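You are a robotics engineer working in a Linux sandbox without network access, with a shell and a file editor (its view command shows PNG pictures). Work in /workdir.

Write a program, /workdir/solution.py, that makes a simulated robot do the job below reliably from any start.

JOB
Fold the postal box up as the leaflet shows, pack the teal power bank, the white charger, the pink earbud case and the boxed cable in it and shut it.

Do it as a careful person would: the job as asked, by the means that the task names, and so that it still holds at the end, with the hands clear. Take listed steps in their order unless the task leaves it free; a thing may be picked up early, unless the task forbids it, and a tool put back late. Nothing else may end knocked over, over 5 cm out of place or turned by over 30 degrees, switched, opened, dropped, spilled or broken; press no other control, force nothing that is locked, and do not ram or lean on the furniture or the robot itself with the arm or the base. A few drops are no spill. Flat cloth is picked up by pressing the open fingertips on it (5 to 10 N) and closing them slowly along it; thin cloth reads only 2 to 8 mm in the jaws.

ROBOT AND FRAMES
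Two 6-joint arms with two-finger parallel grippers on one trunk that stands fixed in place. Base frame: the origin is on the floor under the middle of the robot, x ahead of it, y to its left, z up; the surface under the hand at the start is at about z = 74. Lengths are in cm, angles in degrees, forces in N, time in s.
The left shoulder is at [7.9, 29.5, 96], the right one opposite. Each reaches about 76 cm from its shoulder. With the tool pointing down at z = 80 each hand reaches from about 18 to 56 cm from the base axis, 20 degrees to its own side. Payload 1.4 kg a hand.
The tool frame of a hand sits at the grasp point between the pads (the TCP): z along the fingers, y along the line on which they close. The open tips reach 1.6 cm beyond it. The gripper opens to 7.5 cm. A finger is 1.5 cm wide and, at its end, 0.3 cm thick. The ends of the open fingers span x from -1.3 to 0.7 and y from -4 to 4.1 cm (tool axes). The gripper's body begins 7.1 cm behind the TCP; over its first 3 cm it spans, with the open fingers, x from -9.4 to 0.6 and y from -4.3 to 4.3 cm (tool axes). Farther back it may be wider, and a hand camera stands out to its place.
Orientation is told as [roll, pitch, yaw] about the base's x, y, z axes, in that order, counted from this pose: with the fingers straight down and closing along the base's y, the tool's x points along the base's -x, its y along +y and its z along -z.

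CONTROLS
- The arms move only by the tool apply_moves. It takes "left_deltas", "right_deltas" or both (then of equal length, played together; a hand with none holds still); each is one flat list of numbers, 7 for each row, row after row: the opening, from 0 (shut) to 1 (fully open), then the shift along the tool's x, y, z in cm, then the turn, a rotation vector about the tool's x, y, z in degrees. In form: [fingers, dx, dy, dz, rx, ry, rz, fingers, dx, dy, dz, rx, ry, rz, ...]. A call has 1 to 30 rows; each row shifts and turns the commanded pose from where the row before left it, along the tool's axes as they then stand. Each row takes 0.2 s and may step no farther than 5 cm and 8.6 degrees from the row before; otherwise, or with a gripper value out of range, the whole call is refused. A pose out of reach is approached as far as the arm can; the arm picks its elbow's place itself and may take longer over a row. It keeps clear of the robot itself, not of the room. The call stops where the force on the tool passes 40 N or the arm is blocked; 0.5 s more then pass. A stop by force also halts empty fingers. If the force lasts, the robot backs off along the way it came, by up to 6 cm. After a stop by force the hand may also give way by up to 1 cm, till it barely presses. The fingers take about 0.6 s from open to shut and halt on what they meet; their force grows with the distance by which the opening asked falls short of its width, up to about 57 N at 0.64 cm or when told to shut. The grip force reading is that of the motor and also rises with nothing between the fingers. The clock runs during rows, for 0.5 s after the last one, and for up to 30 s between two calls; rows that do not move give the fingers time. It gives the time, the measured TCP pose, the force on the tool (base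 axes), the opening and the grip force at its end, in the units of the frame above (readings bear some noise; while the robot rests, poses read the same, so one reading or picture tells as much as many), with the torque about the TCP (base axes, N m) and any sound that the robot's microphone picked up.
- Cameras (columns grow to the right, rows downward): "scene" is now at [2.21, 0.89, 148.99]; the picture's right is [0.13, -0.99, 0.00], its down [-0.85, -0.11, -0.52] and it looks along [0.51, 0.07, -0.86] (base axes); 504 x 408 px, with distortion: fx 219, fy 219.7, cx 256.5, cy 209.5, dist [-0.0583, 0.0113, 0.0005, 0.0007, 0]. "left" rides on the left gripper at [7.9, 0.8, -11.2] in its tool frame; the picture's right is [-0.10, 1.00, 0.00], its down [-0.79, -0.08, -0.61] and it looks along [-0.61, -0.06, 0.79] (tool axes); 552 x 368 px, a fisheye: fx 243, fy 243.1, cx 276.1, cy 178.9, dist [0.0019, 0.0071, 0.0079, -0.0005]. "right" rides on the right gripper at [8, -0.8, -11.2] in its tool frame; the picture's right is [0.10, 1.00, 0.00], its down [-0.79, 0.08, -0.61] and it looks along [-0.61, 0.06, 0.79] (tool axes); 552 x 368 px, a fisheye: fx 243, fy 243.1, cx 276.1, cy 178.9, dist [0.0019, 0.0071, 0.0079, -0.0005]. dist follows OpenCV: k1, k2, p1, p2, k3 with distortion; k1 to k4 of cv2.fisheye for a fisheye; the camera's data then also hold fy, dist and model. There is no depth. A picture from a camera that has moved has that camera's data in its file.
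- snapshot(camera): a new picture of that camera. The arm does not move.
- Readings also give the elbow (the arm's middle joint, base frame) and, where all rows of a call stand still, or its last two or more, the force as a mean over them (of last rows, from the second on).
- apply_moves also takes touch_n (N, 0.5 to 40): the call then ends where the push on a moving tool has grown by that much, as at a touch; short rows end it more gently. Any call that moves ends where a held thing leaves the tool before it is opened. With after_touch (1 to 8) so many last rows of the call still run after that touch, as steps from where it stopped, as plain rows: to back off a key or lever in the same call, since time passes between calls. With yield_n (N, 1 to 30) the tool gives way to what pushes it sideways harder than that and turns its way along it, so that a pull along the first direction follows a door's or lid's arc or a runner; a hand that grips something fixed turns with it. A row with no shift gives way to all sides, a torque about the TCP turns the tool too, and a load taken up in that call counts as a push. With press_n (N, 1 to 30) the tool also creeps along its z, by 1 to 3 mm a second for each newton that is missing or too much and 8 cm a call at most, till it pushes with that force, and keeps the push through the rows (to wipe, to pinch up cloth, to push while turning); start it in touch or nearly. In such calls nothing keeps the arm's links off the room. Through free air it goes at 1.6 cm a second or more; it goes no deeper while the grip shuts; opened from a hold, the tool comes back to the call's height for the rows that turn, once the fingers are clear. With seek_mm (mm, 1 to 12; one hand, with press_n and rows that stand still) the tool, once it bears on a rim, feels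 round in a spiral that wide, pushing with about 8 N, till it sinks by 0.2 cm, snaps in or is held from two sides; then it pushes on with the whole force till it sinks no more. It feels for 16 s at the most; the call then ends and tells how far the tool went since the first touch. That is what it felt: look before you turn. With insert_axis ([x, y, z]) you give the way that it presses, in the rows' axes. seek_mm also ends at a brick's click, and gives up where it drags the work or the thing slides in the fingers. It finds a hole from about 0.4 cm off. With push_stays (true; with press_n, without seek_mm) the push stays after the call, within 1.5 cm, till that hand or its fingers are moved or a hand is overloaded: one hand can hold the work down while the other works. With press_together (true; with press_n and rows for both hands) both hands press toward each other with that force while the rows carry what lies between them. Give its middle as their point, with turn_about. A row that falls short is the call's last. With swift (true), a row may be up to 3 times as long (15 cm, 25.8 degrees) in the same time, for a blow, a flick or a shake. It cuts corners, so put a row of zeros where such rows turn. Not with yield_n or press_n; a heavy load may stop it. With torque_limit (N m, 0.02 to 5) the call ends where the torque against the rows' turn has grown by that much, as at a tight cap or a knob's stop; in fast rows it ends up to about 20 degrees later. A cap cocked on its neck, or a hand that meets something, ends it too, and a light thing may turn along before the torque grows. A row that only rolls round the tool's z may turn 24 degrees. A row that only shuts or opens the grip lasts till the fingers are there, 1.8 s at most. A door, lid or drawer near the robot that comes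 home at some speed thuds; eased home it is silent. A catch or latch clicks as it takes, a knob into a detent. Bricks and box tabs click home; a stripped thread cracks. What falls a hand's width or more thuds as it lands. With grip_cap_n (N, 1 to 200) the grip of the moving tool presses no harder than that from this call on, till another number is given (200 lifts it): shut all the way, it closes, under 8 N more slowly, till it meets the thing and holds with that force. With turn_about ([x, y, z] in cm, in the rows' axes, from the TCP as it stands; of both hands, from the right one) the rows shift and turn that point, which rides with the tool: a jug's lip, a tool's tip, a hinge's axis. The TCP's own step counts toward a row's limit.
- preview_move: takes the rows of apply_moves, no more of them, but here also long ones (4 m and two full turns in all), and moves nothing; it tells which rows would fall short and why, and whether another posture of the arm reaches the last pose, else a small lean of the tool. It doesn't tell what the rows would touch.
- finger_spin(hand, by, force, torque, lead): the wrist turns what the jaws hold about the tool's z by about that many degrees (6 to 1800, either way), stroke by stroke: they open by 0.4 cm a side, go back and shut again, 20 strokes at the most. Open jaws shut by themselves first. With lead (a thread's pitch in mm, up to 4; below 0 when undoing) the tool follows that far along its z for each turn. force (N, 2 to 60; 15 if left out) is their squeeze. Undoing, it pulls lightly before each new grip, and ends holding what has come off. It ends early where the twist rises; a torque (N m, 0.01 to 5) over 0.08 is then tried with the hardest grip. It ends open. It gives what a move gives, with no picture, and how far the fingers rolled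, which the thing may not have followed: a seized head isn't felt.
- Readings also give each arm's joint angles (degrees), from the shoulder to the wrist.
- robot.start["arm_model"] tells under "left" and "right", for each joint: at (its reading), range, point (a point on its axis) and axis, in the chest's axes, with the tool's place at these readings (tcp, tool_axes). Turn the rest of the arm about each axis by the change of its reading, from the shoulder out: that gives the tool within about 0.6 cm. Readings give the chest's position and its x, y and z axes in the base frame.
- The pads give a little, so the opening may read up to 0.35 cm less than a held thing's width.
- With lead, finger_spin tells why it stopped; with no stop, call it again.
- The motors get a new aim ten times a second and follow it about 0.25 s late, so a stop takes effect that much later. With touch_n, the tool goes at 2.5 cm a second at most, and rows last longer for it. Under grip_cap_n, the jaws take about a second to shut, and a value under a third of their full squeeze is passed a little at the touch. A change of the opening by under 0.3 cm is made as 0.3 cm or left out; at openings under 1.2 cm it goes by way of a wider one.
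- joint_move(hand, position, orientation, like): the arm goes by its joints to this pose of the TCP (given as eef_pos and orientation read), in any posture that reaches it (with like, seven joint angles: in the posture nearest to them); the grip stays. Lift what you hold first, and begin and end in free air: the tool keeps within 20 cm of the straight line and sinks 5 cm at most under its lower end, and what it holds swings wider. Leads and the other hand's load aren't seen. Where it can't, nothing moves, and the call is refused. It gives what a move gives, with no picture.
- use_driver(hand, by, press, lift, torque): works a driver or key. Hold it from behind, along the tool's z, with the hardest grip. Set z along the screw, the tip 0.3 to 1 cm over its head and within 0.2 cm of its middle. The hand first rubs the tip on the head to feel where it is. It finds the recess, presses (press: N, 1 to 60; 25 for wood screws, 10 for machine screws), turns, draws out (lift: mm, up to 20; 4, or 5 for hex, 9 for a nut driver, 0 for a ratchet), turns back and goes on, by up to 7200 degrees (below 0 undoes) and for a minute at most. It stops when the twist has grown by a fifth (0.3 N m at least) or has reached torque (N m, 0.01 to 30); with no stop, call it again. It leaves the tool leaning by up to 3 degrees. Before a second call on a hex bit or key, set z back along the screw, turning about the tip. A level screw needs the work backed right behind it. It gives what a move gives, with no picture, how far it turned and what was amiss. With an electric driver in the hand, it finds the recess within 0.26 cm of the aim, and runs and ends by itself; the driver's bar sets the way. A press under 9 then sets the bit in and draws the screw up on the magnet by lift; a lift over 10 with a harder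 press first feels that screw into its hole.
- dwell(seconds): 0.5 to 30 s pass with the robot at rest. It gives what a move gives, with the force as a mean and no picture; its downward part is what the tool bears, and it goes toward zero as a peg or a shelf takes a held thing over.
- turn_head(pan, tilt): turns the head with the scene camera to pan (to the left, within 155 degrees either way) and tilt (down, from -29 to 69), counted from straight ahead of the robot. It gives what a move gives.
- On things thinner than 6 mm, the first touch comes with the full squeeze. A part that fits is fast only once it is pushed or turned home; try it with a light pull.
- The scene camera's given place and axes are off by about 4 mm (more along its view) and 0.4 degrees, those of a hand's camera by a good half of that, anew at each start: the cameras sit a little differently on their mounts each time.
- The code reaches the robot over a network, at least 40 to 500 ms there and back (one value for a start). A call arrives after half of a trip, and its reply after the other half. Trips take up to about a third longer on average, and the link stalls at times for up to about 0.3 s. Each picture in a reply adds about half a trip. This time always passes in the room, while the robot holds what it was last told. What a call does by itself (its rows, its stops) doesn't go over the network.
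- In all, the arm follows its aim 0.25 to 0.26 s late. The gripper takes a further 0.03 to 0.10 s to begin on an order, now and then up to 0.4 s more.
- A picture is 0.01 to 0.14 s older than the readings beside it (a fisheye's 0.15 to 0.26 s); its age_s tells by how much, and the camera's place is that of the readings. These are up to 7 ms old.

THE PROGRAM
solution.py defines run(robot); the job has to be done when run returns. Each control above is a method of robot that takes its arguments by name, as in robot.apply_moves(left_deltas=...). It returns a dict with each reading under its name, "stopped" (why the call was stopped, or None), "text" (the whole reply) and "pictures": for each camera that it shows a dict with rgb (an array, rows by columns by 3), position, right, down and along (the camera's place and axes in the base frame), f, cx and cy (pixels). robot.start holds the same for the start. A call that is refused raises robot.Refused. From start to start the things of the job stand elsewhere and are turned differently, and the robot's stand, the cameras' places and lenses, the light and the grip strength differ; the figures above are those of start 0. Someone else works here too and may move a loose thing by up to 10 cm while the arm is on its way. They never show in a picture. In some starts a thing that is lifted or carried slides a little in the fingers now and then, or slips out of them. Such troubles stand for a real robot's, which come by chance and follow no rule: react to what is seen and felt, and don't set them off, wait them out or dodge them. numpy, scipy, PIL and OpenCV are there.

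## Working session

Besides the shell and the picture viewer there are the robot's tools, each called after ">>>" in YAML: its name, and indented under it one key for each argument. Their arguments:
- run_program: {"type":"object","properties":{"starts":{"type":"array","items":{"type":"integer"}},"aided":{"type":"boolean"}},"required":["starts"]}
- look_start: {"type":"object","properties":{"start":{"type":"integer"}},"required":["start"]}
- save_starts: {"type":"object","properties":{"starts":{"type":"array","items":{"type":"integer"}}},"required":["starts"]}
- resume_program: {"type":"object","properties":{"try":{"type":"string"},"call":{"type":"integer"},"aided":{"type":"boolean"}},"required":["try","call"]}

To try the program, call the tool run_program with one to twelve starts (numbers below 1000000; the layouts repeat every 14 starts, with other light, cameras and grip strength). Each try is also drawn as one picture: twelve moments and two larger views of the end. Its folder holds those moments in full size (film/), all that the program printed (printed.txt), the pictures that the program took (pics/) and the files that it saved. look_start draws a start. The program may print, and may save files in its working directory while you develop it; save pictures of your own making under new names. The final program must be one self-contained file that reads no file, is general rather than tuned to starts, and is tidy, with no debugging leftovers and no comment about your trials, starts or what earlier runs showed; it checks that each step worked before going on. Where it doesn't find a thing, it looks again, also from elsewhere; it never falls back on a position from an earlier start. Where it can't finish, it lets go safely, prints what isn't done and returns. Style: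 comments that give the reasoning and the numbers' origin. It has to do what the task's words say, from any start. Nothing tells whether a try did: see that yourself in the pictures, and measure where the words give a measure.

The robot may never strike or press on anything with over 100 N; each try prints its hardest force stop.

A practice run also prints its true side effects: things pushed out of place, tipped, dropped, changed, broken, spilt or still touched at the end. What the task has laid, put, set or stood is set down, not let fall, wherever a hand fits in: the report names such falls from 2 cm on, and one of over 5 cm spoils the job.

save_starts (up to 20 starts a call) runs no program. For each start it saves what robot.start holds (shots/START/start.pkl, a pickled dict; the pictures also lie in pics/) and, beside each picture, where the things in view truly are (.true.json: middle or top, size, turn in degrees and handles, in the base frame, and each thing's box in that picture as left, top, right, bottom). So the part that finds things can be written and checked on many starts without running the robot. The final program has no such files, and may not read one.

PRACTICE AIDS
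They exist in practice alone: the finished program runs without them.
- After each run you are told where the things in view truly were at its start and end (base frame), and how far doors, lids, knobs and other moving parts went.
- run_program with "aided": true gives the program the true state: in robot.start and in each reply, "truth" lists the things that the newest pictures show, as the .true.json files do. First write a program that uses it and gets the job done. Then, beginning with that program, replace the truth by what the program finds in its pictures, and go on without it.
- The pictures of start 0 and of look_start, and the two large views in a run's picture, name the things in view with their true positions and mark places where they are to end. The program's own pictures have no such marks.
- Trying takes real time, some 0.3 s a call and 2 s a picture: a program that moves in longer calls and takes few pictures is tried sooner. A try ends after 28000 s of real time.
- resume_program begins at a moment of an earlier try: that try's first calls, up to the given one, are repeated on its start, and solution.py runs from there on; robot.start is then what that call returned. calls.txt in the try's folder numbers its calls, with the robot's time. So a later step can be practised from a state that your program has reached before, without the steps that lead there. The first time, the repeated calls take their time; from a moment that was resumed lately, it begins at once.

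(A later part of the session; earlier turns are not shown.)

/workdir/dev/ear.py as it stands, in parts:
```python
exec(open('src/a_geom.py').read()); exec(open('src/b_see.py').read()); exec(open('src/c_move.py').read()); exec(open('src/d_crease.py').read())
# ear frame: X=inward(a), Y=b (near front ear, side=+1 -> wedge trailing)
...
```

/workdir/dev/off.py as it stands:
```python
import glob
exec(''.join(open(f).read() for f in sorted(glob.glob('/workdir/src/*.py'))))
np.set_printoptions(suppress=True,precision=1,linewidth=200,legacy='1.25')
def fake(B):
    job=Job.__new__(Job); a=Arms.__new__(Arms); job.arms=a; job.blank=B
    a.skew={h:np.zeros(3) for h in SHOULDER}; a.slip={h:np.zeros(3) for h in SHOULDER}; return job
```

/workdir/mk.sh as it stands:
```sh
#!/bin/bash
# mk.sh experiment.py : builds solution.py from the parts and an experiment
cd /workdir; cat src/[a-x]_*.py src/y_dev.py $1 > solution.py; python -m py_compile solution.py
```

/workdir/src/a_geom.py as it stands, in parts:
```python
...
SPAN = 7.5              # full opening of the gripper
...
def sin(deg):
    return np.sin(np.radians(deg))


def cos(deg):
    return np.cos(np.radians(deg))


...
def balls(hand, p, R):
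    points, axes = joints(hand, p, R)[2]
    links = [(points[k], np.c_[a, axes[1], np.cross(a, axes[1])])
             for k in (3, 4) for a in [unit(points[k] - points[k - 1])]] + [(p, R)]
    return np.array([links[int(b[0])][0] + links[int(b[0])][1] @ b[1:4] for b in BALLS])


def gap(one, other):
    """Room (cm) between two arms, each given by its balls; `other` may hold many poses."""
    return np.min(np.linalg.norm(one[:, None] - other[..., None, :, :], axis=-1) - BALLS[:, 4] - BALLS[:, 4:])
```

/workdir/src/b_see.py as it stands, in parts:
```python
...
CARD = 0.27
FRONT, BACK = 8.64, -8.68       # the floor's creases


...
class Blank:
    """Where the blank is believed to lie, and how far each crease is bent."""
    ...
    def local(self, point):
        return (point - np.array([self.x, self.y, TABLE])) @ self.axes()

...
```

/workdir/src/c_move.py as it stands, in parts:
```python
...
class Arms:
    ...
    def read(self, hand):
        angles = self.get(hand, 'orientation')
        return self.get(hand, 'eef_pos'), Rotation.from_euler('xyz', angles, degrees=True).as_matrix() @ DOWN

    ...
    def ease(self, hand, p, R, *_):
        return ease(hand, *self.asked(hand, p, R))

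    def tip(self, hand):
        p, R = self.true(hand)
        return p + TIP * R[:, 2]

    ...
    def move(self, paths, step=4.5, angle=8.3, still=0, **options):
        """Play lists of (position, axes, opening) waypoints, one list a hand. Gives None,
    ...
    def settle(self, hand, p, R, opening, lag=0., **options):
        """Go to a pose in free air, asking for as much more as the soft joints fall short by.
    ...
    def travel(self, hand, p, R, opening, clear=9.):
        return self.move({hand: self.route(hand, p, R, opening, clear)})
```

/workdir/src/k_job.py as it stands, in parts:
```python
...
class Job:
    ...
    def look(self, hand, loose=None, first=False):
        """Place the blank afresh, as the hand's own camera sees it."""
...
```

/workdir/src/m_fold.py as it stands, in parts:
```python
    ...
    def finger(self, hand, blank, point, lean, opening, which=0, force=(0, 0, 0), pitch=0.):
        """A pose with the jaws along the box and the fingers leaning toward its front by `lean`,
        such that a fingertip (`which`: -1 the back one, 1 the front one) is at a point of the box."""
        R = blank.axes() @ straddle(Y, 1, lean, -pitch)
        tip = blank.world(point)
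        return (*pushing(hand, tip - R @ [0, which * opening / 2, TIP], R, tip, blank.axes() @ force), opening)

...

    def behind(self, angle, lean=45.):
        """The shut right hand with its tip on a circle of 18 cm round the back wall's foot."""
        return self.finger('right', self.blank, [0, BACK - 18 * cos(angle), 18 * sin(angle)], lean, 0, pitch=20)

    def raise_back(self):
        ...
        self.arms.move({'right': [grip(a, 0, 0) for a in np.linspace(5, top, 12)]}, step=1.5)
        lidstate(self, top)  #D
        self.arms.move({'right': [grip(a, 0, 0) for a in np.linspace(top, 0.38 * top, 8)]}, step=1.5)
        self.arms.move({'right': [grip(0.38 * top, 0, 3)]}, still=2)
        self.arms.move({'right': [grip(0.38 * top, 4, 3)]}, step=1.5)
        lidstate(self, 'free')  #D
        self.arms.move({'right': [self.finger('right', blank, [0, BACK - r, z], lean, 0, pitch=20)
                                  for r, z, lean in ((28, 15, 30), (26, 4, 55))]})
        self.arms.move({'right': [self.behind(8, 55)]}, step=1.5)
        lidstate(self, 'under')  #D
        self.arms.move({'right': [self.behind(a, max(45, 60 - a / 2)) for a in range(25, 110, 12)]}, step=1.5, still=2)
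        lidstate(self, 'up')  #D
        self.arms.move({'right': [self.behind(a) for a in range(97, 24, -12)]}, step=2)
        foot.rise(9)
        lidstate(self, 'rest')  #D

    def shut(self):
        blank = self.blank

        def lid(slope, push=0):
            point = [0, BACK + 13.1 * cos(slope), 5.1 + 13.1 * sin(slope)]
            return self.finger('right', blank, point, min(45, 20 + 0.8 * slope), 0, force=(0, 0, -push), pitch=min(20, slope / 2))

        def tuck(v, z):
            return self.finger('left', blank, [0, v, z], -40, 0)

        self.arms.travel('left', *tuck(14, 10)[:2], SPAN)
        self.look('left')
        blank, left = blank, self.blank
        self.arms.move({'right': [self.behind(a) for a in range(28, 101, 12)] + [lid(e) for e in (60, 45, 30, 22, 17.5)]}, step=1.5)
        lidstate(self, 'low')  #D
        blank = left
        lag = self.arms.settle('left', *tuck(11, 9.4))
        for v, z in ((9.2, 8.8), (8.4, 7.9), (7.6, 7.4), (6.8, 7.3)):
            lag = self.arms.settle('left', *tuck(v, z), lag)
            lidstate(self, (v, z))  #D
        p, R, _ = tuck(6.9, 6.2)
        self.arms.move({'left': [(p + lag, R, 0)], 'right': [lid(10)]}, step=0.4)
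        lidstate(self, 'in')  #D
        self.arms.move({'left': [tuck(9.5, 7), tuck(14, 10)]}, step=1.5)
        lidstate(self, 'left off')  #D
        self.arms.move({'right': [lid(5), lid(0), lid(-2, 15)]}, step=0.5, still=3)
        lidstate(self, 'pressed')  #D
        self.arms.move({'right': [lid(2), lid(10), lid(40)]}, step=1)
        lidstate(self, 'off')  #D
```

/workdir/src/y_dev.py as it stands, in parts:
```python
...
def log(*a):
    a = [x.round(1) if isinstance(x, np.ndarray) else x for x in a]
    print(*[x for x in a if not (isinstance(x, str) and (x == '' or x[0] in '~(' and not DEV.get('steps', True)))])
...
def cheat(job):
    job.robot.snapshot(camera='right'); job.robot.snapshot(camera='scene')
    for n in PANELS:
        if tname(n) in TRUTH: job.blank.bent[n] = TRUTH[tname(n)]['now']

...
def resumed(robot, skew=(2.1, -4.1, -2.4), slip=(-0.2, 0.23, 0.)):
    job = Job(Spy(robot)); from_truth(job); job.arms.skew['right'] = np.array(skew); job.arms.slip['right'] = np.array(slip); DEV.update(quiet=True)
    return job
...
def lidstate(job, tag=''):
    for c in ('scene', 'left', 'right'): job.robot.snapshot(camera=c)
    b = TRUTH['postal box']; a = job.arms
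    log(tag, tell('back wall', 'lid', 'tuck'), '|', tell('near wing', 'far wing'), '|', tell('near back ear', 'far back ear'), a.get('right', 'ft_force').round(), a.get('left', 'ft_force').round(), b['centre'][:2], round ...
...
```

```bash
cd /workdir; python - <<'E'
s=open('src/m_fold.py').read()
s=s.replace('''    def behind(self, angle, lean=45.):
        """The shut right hand with its tip on a circle of 18 cm round the back wall's foot."""
        return self.finger('right', self.blank, [0, BACK - 18 * cos(angle), 18 * sin(angle)], lean, 0, pitch=20)
''','''    def behind(self, blank, angle, lean=45., opening=0.):
        """The right hand with its front fingertip on a circle of 18 cm round the back wall's foot."""
        return self.finger('right', blank, [0, BACK - 18 * cos(angle), 18 * sin(angle)], lean, opening, 1, pitch=20)
''').replace("self.behind(8","self.behind(blank, 8").replace("self.behind(a","self.behind(blank, a")
s=s[:s.index("    def shut(self)")]+'''    def shut(self):
        """The right hand swings the lid over and ends with one finger on it and the other behind
        the back wall, so that the box can't slide while the left hand guides the tuck flap in."""
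        right = self.blank

        def lid(slope, along=5.5, ahead=0.5, lean=45, push=0):
            point = [0, BACK + ahead + along * cos(slope) - 0.14 * sin(slope), HIGH + along * sin(slope) + 0.14]
            return self.finger('right', right, point, lean, SPAN, 1, (0, 0, -push), np.interp(slope, [30, 70], [0, 20]))

        def tuck(slope, bent, radius=2.8, lag=0.):
            """The left fingertip on the tuck flap's outer face."""
            way = slope - bent
            point = [0, BACK + 16.31 * cos(slope) + radius * cos(way) - 0.4 * sin(way), HIGH + 16.31 * sin(slope) + radius * sin(way) + 0.2 * cos(way)]
            p, R, _ = self.finger('left', self.blank, point, -35, 0)
            return p + lag, R, 0

        self.arms.travel('left', *self.finger('left', self.blank, [0, 15, 10], -35, SPAN))
        self.arms.move({'right': [self.behind(right, 28, opening=SPAN)]}, still=2)
        self.arms.move({'right': [self.behind(right, a, opening=SPAN) for a in range(40, 101, 12)]}, step=2)
        self.arms.move({'right': [lid(72, 12, 0), lid(72, ahead=0), lid(55, ahead=0), lid(40, ahead=0)]}, step=1.5)
        self.arms.settle('right', *lid(25))
        lidstate(self, 'low')  #D
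        cheat(self); self.look('left'); log(vars(self.blank)['y'])
        lag = self.arms.settle('left', *tuck(25, 25))
        for bent in (50, 70, 85, 100):
            self.arms.move({'left': [tuck(25, bent - 8, lag=lag), tuck(25, bent, lag=lag)]}, step=0.5)
            lidstate(self, (bent, self.blank.local(self.arms.tip('left')).round(1).tolist()))  #D
        for slope, bent, radius in ((20, 104, 2.8), (15, 106, 2.7), (10, 104, 2.1)):
            self.arms.move({'left': [tuck(slope, bent, radius, lag)], 'right': [lid(slope)]}, step=0.4)
            lidstate(self, (slope, self.blank.local(self.arms.tip('left')).round(1).tolist()))  #D
        self.arms.move({'right': [lid(7, ahead=0.2)]}, step=0.4)
        lidstate(self, 7)  #D
        self.arms.move({'left': [self.finger('left', self.blank, point, -35, 0) for point in ([0, 9.5, 6.5], [0, 14, 9])]}, step=1.5)
        lidstate(self, 'left off')  #D
        self.arms.move({'right': [lid(2, ahead=0, lean=35), lid(-2, ahead=0, lean=30, push=15)]}, step=0.4, still=3)
        lidstate(self, 'pressed')  #D
        self.arms.move({'right': [lid(2, ahead=0, lean=30), lid(20, ahead=0, lean=30), lid(70, 9, -3, 30)]}, step=1)
        lidstate(self, 'off')  #D
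'''
open('src/m_fold.py','w').write(s)
s=open('src/b_see.py').read()
s=s.replace("FRONT, BACK = 8.64, -8.68       # the floor's creases\n","FRONT, BACK, HIGH = 8.64, -8.68, 4.95       # the floor's creases; the height of the lid's\n")
open('src/b_see.py','w').write(s)
E
cat > tmp/e.py <<'E'
def run(robot):
    job = resumed(robot); a = job.arms; DEV['steps'] = False; a.skew['left'] = np.array([.9, -1., -1.6]); DEV['maxstops'] = 4
    job.blank.bent.update({'front wall': 89, 'wall top': 83, 'inner wall': 96, 'near front ear': 90, 'far front ear': 90}); DEV['quiet'] = False
    job.shut()
    robot.dwell(seconds=20); lidstate(job, 'later')
E
./mk.sh tmp/e.py; echo $((1582+351+3)); sed -n 1932,1940p runs/073_start0/calls.txt | tr '\n' ';'; cat > tmp/r.py <<'E'
exec(open('dev/off.py').read())
for xy in ((37,-8),(41,-8),(37,-12)):
  B=Blank(*xy,0); j=fake(B)
  def lid(slope, along=5.5, ahead=0.5, lean=45, push=0):
    point = [0, BACK + ahead + along * cos(slope) - 0.14 * sin(slope), HIGH + along * sin(slope) + 0.14]
    return j.finger('right', B, point, lean, SPAN, 1, (0, 0, -push), np.interp(slope, [30, 70], [0, 20]))
  L=j.finger('left',B,[0,6.5,9],-35,0)
  print([round(ease('right',*lid(e)[:2])) for e in (72,55,40,25,10)],round(ease('right',*j.behind(B,28,opening=SPAN)[:2])),round(ease('left',*L[:2])),gap(balls('left',*L[:2]),balls('right',*lid(25)[:2])))
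E
python tmp/r.py
```

```text
1936
1932 1704.2 s snapshot;1933 1704.4 s snapshot;1934 1706.7 s apply_moves;1935 1707.8 s dwell;1936 1707.9 s snapshot;1937 1714.7 s apply_moves;1938 1715.5 s apply_moves;1939 1715.6 s snapshot;1940 1715.8 s snapshot;[37, 45, 44, 43, 43] 40 58 11.886709386191797
[46, 45, 44, 43, 43] 40 55 11.886709386191797
[40, 43, 43, 43, 43] 40 60 11.886709386191798
```

>>> resume_program:
  try: "runs/073_start0"
  call: 1933
  aided: true

```text
start 0: the program ran to its end; ended at 1762 s after 64 calls; force stops 0; side effects: return box lid is still touched; picture: runs/074_start0/film.png
truly, at the start (base frame, cm): postal box middle [42.1, -12.9, 74.1], turned 176.0 degrees; teal power bank middle [62.7, 11.8, 75.7], turned 148.0 degrees; postal box inside top [42.0, -13.1, 74.3], turned 176.0 degrees; white charger middle [55.9, 16.0, 75.7], turned 148.0 degrees; pink earbud case middle [49.6, 20.0, 75.7], turned 148.0 degrees; boxed cable middle [42.8, 24.2, 75.6], turned 148.0 degrees; postal box right side middle [30.5, -12.1, 74.1], turned to 0.0 degrees (shut 90.0, open 0.0); postal box right front ear middle [31.3, -0.9, 74.1], turned to -0.0 degrees (shut 90.0, open 0.0); postal box front wall middle [42.8, -1.8, 74.1], turned to -0.0 degrees (shut 90.0, open 0.0); postal box wall top middle [43.0, 0.9, 74.1], turned to -0.0 degrees (shut 90.0, open 0.0); postal box inner wall middle [43.2, 3.6, 74.1], turned to 0.0 degrees (shut 90.0, open 0.0); postal box right back ear middle [29.8, -23.1, 74.1], turned to 0.0 degrees (shut 90.0, open 0.0); postal box back wall middle [41.3, -23.9, 74.1], turned to -0.0 degrees (shut 90.0, open 0.0); work tray middle [52.9, 18.4, 74.3], turned 148.0 degrees; postal box left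 side middle [53.6, -13.7, 74.1], turned to 0.0 degrees (shut 90.0, open 0.0); postal box left front ear middle [54.4, -2.5, 74.1], turned to -0.0 degrees (shut 90.0, open 0.0)
truly, at the end (base frame, cm): postal box middle [36.3, 1.2, 74.1], turned 179.0 degrees; teal power bank middle [39.1, -2.7, 75.3], turned 90.0 degrees; postal box inside top [36.3, 1.0, 74.3], turned 179.0 degrees; white charger middle [32.0, -3.0, 75.3], turned 0.0 degrees; pink earbud case middle [32.5, 4.1, 75.3], turned 90.0 degrees; boxed cable middle [39.8, 3.8, 75.2], turned 90.0 degrees; postal box lid middle [36.2, -12.8, 85.9], turned to 10.8 degrees (shut 90.0, open 0.0); postal box wall top middle [36.4, 9.6, 79.0], turned to 84.5 degrees (shut 90.0, open 0.0); postal box front wall middle [36.4, 9.9, 76.6], turned to 89.4 degrees (shut 90.0, open 0.0); postal box inner wall middle [36.4, 9.2, 76.7], turned to 94.6 degrees (shut 90.0, open 0.0); postal box lid flap middle [36.1, -15.0, 95.4], turned to 41.0 degrees (shut 90.0, open 0.0); postal box right lid wing middle [27.7, -11.1, 86.8], turned to 96.8 degrees (shut 90.0, open 0.0); postal box left lid wing middle [44.7, -11.3, 86.8], turned to 94.9 degrees (shut 90.0, open 0.0); postal box back wall middle [36.2, -8.7, 76.2], turned to 58.7 degrees (shut 90.0, open 0.0); postal box left side middle [45.5, 1.1, 76.6], turned to 88.9 degrees (shut 90.0, open 0.0); postal box right back ear middle [29.7, -7.0, 76.6], turned to 92.2 degrees (shut 90.0, open 0.0)
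truly, parts that move: postal box right side turns from 90 (shut) to 0 (open) degrees: 0 at the start, 0 to 88.9 on the way, 88.9 at the end; postal box right front ear turns from 90 (shut) to 0 (open) degrees: -0 at the start, -0 to 89.6 on the way, 89.6 at the end; postal box front wall turns from 90 (shut) to 0 (open) degrees: -0 at the start, -0 to 89.4 on the way, 89.4 at the end; postal box wall top turns from 90 (shut) to 0 (open) degrees: -0 at the start, -0 to 84.5 on the way, 84.5 at the end; postal box inner wall turns from 90 (shut) to 0 (open) degrees: 0 at the start, 0 to 96.1 on the way, 94.6 at the end; postal box right back ear turns from 90 (shut) to 0 (open) degrees: 0 at the start, 0 to 172 on the way, 92.2 at the end; postal box back wall turns from 90 (shut) to 0 (open) degrees: -0 at the start, -0.5 to 90.5 on the way, 58.7 at the end; postal box left side turns from 90 (shut) to 0 (open) degrees: 0 at the start, 0 to 88.9 on the way, 88.9 at the end
low 90,14,41 | 97,95 | 93,90 [-2. -1.  1.] [0. 0. 1.] [36.3, -1.5] -2
  v1 l 0.84 at 36.1,-1.9,-2 err[-0.2 -0.4  0. ] [-0.9 -1.1 -1.6] [0. 0. 0.]
-1.922842724993707
(50, [-0.1, 8.8, 11.1]) 90,14,41 | 97,95 | 93,90 [-0. -1.  1.] [-1.  0.  1.] [36.3, -1.5] -2
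(70, [-0.1, 8.3, 10.4]) 90,14,41 | 97,95 | 93,90 [-1. -1.  1.] [-0.  0.  0.] [36.3, -1.4] -2
(85, [-0.1, 7.8, 10.0]) 90,14,41 | 97,95 | 93,90 [-0. -1.  1.] [ 0. -1.  1.] [36.3, -1.4] -2
(100, [-0.1, 7.2, 9.5]) 90,14,41 | 97,95 | 93,90 [-0. -0.  1.] [-1.  1.  0.] [36.3, -1.4] -2
(20, [-0.1, 7.3, 8.1]) 90,13,41 | 97,95 | 93,90 [-1. -2.  1.] [ 0. -0.  0.] [36.3, -1.2] -2
(15, [-0.0, 7.4, 6.8]) 90,13,41 | 97,95 | 93,90 [ 1. -1.  2.] [-0. -0.  1.] [36.3, -1.0] -2
(10, [0.1, 7.6, 6.0]) 90,12,41 | 97,95 | 92,90 [-1. -2. -0.] [ 0. -0. -0.] [36.3, -0.7] -2
7 90,12,41 | 97,95 | 92,90 [-1. -1.  1.] [0. 0. 0.] [36.3, -0.7] -2
left off 90,12,41 | 97,95 | 92,90 [-1. -1.  1.] [ 1. -0. -2.] [36.3, -0.7] -2
pressed 90,9,41 | 97,95 | 92,90 [ 0. -2.  8.] [0. 0. 0.] [36.3, -0.4] -2
off 59,11,41 | 97,95 | 92,90 [2. 0. 0.] [-1. -0. -0.] [36.3, 1.2] -1
later 59,11,41 | 97,95 | 92,90 [2. 0. 0.] [-1. -0. -0.] [36.3, 1.2] -1
```

```bash
cd /workdir; python - <<'E'
s=open('src/m_fold.py').read()
s=s.replace('''        self.arms.travel('left', *self.finger('left', self.blank, [0, 15, 10], -35, SPAN))
''','''        self.arms.travel('left', *self.finger('left', self.blank, [0, 12, 9], -35, SPAN))
        self.look('left')
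        self.arms.move({'left': [self.finger('left', self.blank, point, -55, 0) for point in ([0, 12, 5], [0, 9.4, 3])]}, step=2)
''').replace('''        cheat(self); self.look('left'); log(vars(self.blank)['y'])
''','''        self.arms.move({'left': [self.finger('left', self.blank, point, lean, 0) for point, lean in (([0, 13, 4], -55), ([0, 13, 11], -40))]}, step=2)
        cheat(self); self.look('left'); lidstate(self, 'look')
''')
open('src/m_fold.py','w').write(s)
E
./mk.sh tmp/e.py
```

```text
(no output)
```

>>> resume_program:
  try: "runs/073_start0"
  call: 1933
  aided: true

```text
start 0: the program ran to its end; ended at 1768 s after 72 calls; force stops 0; side effects: return box lid is still touched; picture: runs/075_start0/film.png
truly, at the start (base frame, cm): postal box middle [42.1, -12.9, 74.1], turned 176.0 degrees; teal power bank middle [62.7, 11.8, 75.7], turned 148.0 degrees; postal box inside top [42.0, -13.1, 74.3], turned 176.0 degrees; white charger middle [55.9, 16.0, 75.7], turned 148.0 degrees; pink earbud case middle [49.6, 20.0, 75.7], turned 148.0 degrees; boxed cable middle [42.8, 24.2, 75.6], turned 148.0 degrees; postal box right side middle [30.5, -12.1, 74.1], turned to 0.0 degrees (shut 90.0, open 0.0); postal box right front ear middle [31.3, -0.9, 74.1], turned to -0.0 degrees (shut 90.0, open 0.0); postal box front wall middle [42.8, -1.8, 74.1], turned to -0.0 degrees (shut 90.0, open 0.0); postal box wall top middle [43.0, 0.9, 74.1], turned to -0.0 degrees (shut 90.0, open 0.0); postal box inner wall middle [43.2, 3.6, 74.1], turned to 0.0 degrees (shut 90.0, open 0.0); postal box right back ear middle [29.8, -23.1, 74.1], turned to 0.0 degrees (shut 90.0, open 0.0); postal box back wall middle [41.3, -23.9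, 74.1], turned to -0.0 degrees (shut 90.0, open 0.0); work tray middle [52.9, 18.4, 74.3], turned 148.0 degrees; postal box left side middle [53.6, -13.7, 74.1], turned to 0.0 degrees (shut 90.0, open 0.0); postal box left front ear middle [54.4, -2.5, 74.1], turned to -0.0 degrees (shut 90.0, open 0.0)
truly, at the end (base frame, cm): postal box middle [36.1, -6.2, 74.1], turned 179.0 degrees; teal power bank middle [38.9, -9.8, 75.3], turned 90.0 degrees; postal box inside top [36.1, -6.4, 74.3], turned 179.0 degrees; white charger middle [31.8, -10.2, 75.3], turned 1.0 degrees; pink earbud case middle [32.4, -3.1, 75.3], turned 90.0 degrees; boxed cable middle [39.6, -3.5, 75.2], turned 90.0 degrees; postal box lid middle [36.0, -15.2, 85.8], turned to 53.6 degrees (shut 90.0, open 0.0); postal box wall top middle [36.2, 2.1, 79.0], turned to 84.5 degrees (shut 90.0, open 0.0); postal box front wall middle [36.2, 2.5, 76.6], turned to 89.4 degrees (shut 90.0, open 0.0); postal box right lid wing middle [27.6, -13.3, 85.6], turned to 96.5 degrees (shut 90.0, open 0.0); postal box inner wall middle [36.2, 1.8, 76.7], turned to 94.6 degrees (shut 90.0, open 0.0); postal box lid flap middle [36.1, -11.3, 94.9], turned to 30.1 degrees (shut 90.0, open 0.0); postal box left lid wing middle [44.6, -13.4, 85.6], turned to 94.4 degrees (shut 90.0, open 0.0); postal box back wall middle [36.0, -16.3, 76.1], turned to 54.1 degrees (shut 90.0, open 0.0); postal box right front ear middle [29.9, 2.2, 76.6], turned to 89.6 degrees (shut 90.0, open 0.0); postal box right back ear middle [29.5, -14.5, 76.6], turned to 88.3 degrees (shut 90.0, open 0.0)
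truly, parts that move: postal box right side turns from 90 (shut) to 0 (open) degrees: 0 at the start, 0 to 89 on the way, 89 at the end; postal box right front ear turns from 90 (shut) to 0 (open) degrees: -0 at the start, -0 to 89.6 on the way, 89.6 at the end; postal box front wall turns from 90 (shut) to 0 (open) degrees: -0 at the start, -0 to 89.4 on the way, 89.4 at the end; postal box wall top turns from 90 (shut) to 0 (open) degrees: -0 at the start, -0 to 84.5 on the way, 84.5 at the end; postal box inner wall turns from 90 (shut) to 0 (open) degrees: 0 at the start, 0 to 94.6 on the way, 94.6 at the end; postal box right back ear turns from 90 (shut) to 0 (open) degrees: 0 at the start, 0 to 93.1 on the way, 88.3 at the end; postal box back wall turns from 90 (shut) to 0 (open) degrees: -0 at the start, -0 to 90.6 on the way, 54.1 at the end; postal box left side turns from 90 (shut) to 0 (open) degrees: 0 at the start, 0 to 89 on the way, 89 at the end
  v1 l 0.79 at 36.0,-6.8,-0 err[-0.1 -0.5 -0.2] [ 0.1 -1.2 -1.6] [0.  0.  0.2]
low 91,63,41 | 97,95 | 93,90 [-1. -3.  3.] [-0.  0.  0.] [36.1, -5.9] 0
  v2 l 0.85 at 35.8,-6.2,-1 err[-0.3 -0.3  0. ] [ 0.  -1.2 -1.5] [ 0.  0. -0.]
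look 91,63,41 | 97,95 | 93,90 [ 0. -2.  2.] [ 0. -0. -1.] [36.1, -5.9] -1
(50, [-0.1, 8.9, 11.0]) 90,65,50 | 97,95 | 93,90 [-1.  1.  0.] [-1.  1.  2.] [36.1, -5.9] -1
(70, [-0.2, 8.6, 10.1]) 86,71,52 | 97,95 | 93,90 [-0. -0.  0.] [-0.  0.  2.] [36.1, -5.9] -1
(85, [-0.2, 8.2, 9.4]) 85,74,61 | 97,95 | 89,90 [-1. -0.  0.] [-0.  3.  2.] [36.1, -6.0] -1
(100, [-0.2, 7.7, 9.0]) 85,74,70 | 97,95 | 89,90 [ 0. -1.  0.] [-1.  4.  0.] [36.1, -6.2] -1
(20, [-0.2, 7.7, 7.7]) 86,77,76 | 97,95 | 89,90 [ 0. -2.  1.] [1. 3. 1.] [36.1, -6.2] -1
(15, [-0.2, 7.8, 6.5]) 86,80,76 | 96,95 | 89,90 [ 1. -3.  1.] [-0.  2.  4.] [36.1, -6.3] -1
(10, [-0.3, 7.8, 6.4]) 86,80,76 | 96,95 | 89,90 [-2. -9. 10.] [ 1.  7. 12.] [36.1, -6.3] -1
7 86,80,76 | 96,95 | 89,90 [ 0. -8. 11.] [ 0.  7. 11.] [36.1, -6.3] -1
left off 87,83,42 | 96,95 | 89,90 [-0. -2.  4.] [-0. -0. -1.] [36.1, -6.2] -1
pressed 91,87,21 | 96,95 | 91,90 [ 1. -4. 12.] [-0.  0. -1.] [36.1, -6.2] -1
off 54,54,30 | 96,94 | 88,90 [ 2.  0. -1.] [ 0.  0. -0.] [36.1, -6.2] -1
later 54,54,30 | 96,94 | 88,90 [ 2.  0. -1.] [ 0.  0. -0.] [36.1, -6.2] -1
```

```bash
cd /workdir; python - <<'E'
s=open('src/m_fold.py').read()
a=s.index("        def tuck(slope"); b=s.index("        self.arms.travel('left', *self.finger('left', self.blank, [0, 12, 9]")
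s=s[:a]+'''        def tuck(v, z, lag=0.):
            p, R, _ = self.finger('left', self.blank, [0, v, z], -35, 0)
            return p + lag, R, 0

'''+s[b:]
a=s.index("        lag = self.arms.settle('left', *tuck(25"); b=s.index("        self.arms.move({'right': [lid(7")
s=s[:a]+'''        lag = self.arms.settle('left', *tuck(10.5, 12))
        self.arms.move({'left': [tuck(9, 10.2, lag), tuck(7.5, 9, lag)]}, step=0.5)
        lag = self.arms.settle('left', *tuck(6.2, 8.5), lag)
        lidstate(self, (self.blank.local(self.arms.tip('left')).round(1).tolist(), lag.round(1)))  #D
        for slope, v, z in ((20, 6.4, 7.7), (15, 6.7, 6.6), (10, 6.9, 5.8)):
            self.arms.move({'left': [tuck(v, z, lag)], 'right': [lid(slope)]}, step=0.4)
            lidstate(self, (slope, self.blank.local(self.arms.tip('left')).round(1).tolist()))  #D
'''+s[b:]
open('src/m_fold.py','w').write(s)
E
./mk.sh tmp/e.py
```

```text
(no output)
```

>>> resume_program:
  try: "runs/073_start0"
  call: 1933
  aided: true

```text
start 0: the program crashed; ended at 1758 s after 77 calls; force stops 0; side effects: return box lid is still touched; picture: runs/076_start0/film.png
truly, at the start (base frame, cm): postal box middle [42.1, -12.9, 74.1], turned 176.0 degrees; teal power bank middle [62.7, 11.8, 75.7], turned 148.0 degrees; postal box inside top [42.0, -13.1, 74.3], turned 176.0 degrees; white charger middle [55.9, 16.0, 75.7], turned 148.0 degrees; pink earbud case middle [49.6, 20.0, 75.7], turned 148.0 degrees; boxed cable middle [42.8, 24.2, 75.6], turned 148.0 degrees; postal box right side middle [30.5, -12.1, 74.1], turned to 0.0 degrees (shut 90.0, open 0.0); postal box right front ear middle [31.3, -0.9, 74.1], turned to -0.0 degrees (shut 90.0, open 0.0);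 postal box front wall middle [42.8, -1.8, 74.1], turned to -0.0 degrees (shut 90.0, open 0.0); postal box wall top middle [43.0, 0.9, 74.1], turned to -0.0 degrees (shut 90.0, open 0.0); postal box inner wall middle [43.2, 3.6, 74.1], turned to 0.0 degrees (shut 90.0, open 0.0); postal box right back ear middle [29.8, -23.1, 74.1], turned to 0.0 degrees (shut 90.0, open 0.0); postal box back wall middle [41.3, -23.9, 74.1], turned to -0.0 degrees (shut 90.0, open 0.0); work tray middle [52.9, 18.4, 74.3], turned 148.0 degrees; postal box left side middle [53.6, -13.7, 74.1], turned to 0.0 degrees (shut 90.0, open 0.0); postal box left front ear middle [54.4, -2.5, 74.1], turned to -0.0 degrees (shut 90.0, open 0.0)
truly, at the end (base frame, cm): postal box middle [36.6, -0.2, 74.1], turned 177.0 degrees; teal power bank middle [39.3, -3.9, 75.3], turned 89.0 degrees; postal box inside top [36.6, -0.4, 74.3], turned 177.0 degrees; white charger middle [32.1, -3.8, 75.3], turned -1.0 degrees; pink earbud case middle [33.0, 3.3, 75.3], turned 87.0 degrees; boxed cable middle [40.2, 2.4, 75.2], turned 88.0 degrees; postal box back wall middle [36.2, -10.0, 76.3], turned to 60.6 degrees (shut 90.0, open 0.0); postal box left back ear middle [42.7, -9.0, 76.6], turned to 87.1 degrees (shut 90.0, open 0.0); postal box right back ear middle [29.7, -8.0, 76.6], turned to 94.0 degrees (shut 90.0, open 0.0); postal box lid middle [36.3, -8.1, 85.9], turned to 51.9 degrees (shut 90.0, open 0.0); postal box left lid wing middle [44.9, -6.7, 85.5], turned to 93.5 degrees (shut 90.0, open 0.0); postal box right lid wing middle [27.9, -5.8, 85.5], turned to 96.3 degrees (shut 90.0, open 0.0); postal box left side middle [45.8, -0.6, 76.6], turned to 88.9 degrees (shut 90.0, open 0.0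); postal box right side middle [27.4, 0.2, 76.6], turned to 88.9 degrees (shut 90.0, open 0.0); postal box lid flap middle [36.5, -3.0, 93.8], turned to 56.1 degrees (shut 90.0, open 0.0); postal box inner wall middle [37.0, 7.8, 76.7], turned to 94.6 degrees (shut 90.0, open 0.0)
truly, parts that move: postal box right side turns from 90 (shut) to 0 (open) degrees: 0 at the start, 0 to 88.9 on the way, 88.9 at the end; postal box right front ear turns from 90 (shut) to 0 (open) degrees: -0 at the start, -0 to 89.6 on the way, 89.6 at the end; postal box front wall turns from 90 (shut) to 0 (open) degrees: -0 at the start, -0 to 89.4 on the way, 89.4 at the end; postal box wall top turns from 90 (shut) to 0 (open) degrees: -0 at the start, -0 to 84.5 on the way, 84.5 at the end; postal box inner wall turns from 90 (shut) to 0 (open) degrees: 0 at the start, 0 to 94.6 on the way, 94.6 at the end; postal box right back ear turns from 90 (shut) to 0 (open) degrees: 0 at the start, 0 to 97.4 on the way, 94 at the end; postal box back wall turns from 90 (shut) to 0 (open) degrees: -0 at the start, -0 to 90.6 on the way, 60.6 at the end; postal box left side turns from 90 (shut) to 0 (open) degrees: 0 at the start, 0 to 88.9 on the way, 88.9 at the end
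  v1 l 0.78 at 36.0,-6.8,-0 err[-0.1 -0.5 -0.2] [ 0.1 -1.1 -1.6] [0.  0.  0.2]
low 91,63,41 | 97,95 | 93,90 [-0. -2.  0.] [-0. -0.  2.] [36.1, -5.9] 0
  v2 l 0.85 at 35.9,-6.3,-0 err[-0.2 -0.4 -0.5] [-0.1 -1.2 -1.5] [ 0.   0.  -0.1]
look 91,63,41 | 97,95 | 93,90 [ 0. -1.  3.] [-0. -1.  0.] [36.1, -5.9] 0
([0.0, 6.3, 8.4], array([ 0.1, -0.6,  0.2])) 85,72,101 | 97,95 | 89,90 [-1. -3.  3.] [1. 4. 0.] [36.1, -6.3] 0
(20, [0.0, 6.5, 7.8]) 85,74,102 | 97,95 | 89,90 [ 1. -4.  4.] [-0.  2.  0.] [36.1, -6.3] 0
(15, [0.0, 6.7, 6.6]) 86,78,101 | 97,95 | 89,90 [ 0. -5.  6.] [-0.  3.  1.] [36.1, -6.2] 0
(10, [0.1, 7.0, 5.8]) 86,81,99 | 96,95 | 89,90 [-1. -6.  7.] [ 0.  2. -0.] [36.1, -6.2] 0
low 66,59,56 | 96,95 | 97,97 [-2. -2.  6.] [-0. -0. -0.] [36.6, -1.5] -3
  v3 l 0.79 at 36.5,-0.7,-3 err[-0.1 -0.5  0.2] [-1.  -1.4 -1.5] [ 0.   0.  -0.1]
look 60,52,56 | 96,94 | 94,87 [-1. -0.  2.] [-0.  2. -1.] [36.6, -0.2] -3
   STOP shut<run<<module> left hand OOR: row 3 (row 3: joint 4 at its end ; short by 0.7 cm and 0.0 degrees)
(50, [-0.1, 25.0, 25.7]) 60,52,56 | 96,94 | 94,87 [ 0. -1.  1.] [-1.  1. -1.] [36.6, -0.2] -3
   STOP shut<run<<module> left hand OOR: row 2 (row 2: joint 4 at its end ; short by 0.7 cm and 0.0 degrees)
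(70, [-0.3, 25.0, 26.1]) 61,52,56 | 96,94 | 94,87 [-0. -1.  1.] [2. 1. 1.] [36.6, -0.2] -3
   STOP shut<run<<module> left hand OOR: row 2 (row 2: joint 4 at its end ; short by 0.7 cm and 0.0 degrees)
(85, [-0.2, 24.9, 26.4]) 61,52,56 | 96,94 | 94,87 [-0.  0.  1.] [2. 0. 0.] [36.6, -0.2] -3
   STOP shut<run<<module> left hand OOR: row 2 (row 2: joint 4 at its end ; short by 0.7 cm and 0.0 degrees)
(100, [-0.3, 24.7, 26.7]) 61,52,56 | 96,94 | 94,87 [-1. -0.  1.] [1. 0. 1.] [36.6, -0.2] -3
Traceback (most recent call last):
  File "solution.py", line 1278, in run
    job.shut()
    ~~~~~~~~^^
  File "solution.py", line 1100, in shut
    self.arms.move({'left': [tuck(slope, bent, radius, lag)], 'right': [lid(slope)]}, step=0.4)
                             ~~~~^^^^^^^^^^^^^^^^^^^^^^^^^^
TypeError: Job.shut.<locals>.tuck() takes from 2 to 3 positional arguments but 4 were given
```

```bash
cd /workdir; ls; ls src dev tmp; wc -l src/*.py; cat mk.sh; cat tmp/e.py
```

```text
__pycache__
dev
mk.sh
pics
runs
shots
solution.py
src
start0
tmp
dev:
cam.py
crop.py
dims.py
e_front.py
e_preview.py
e_twohand.py
ear.py
kin.py
lay.py
lib0.py
lib1.py
lib2.py
off.py
reach1.py
refit.py
selfc.pkl
selfc.py
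sheet.py
stiff.py
tsee.py

src:
a_geom.py
b_see.py
c_move.py
d_crease.py
k_job.py
m_fold.py
p_pack.py
y_dev.py

tmp:
a.py
all0.png
all1.png
d_old.py
d_old2.py
e.py
l1.png
l2.png
m.png
o.png
r.py
s0_left.png
s0_right.png
s0_scene.png
   98 src/a_geom.py
  296 src/b_see.py
  143 src/c_move.py
  197 src/d_crease.py
  156 src/k_job.py
  219 src/m_fold.py
   60 src/p_pack.py
  105 src/y_dev.py
 1274 total
#!/bin/bash
# mk.sh experiment.py : builds solution.py from the parts and an experiment
cd /workdir; cat src/[a-x]_*.py src/y_dev.py $1 > solution.py; python -m py_compile solution.py
def run(robot):
    job = resumed(robot); a = job.arms; DEV['steps'] = False; a.skew['left'] = np.array([.9, -1., -1.6]); DEV['maxstops'] = 4
    job.blank.bent.update({'front wall': 89, 'wall top': 83, 'inner wall': 96, 'near front ear': 90, 'far front ear': 90}); DEV['quiet'] = False
    job.shut()
    robot.dwell(seconds=20); lidstate(job, 'later')
```

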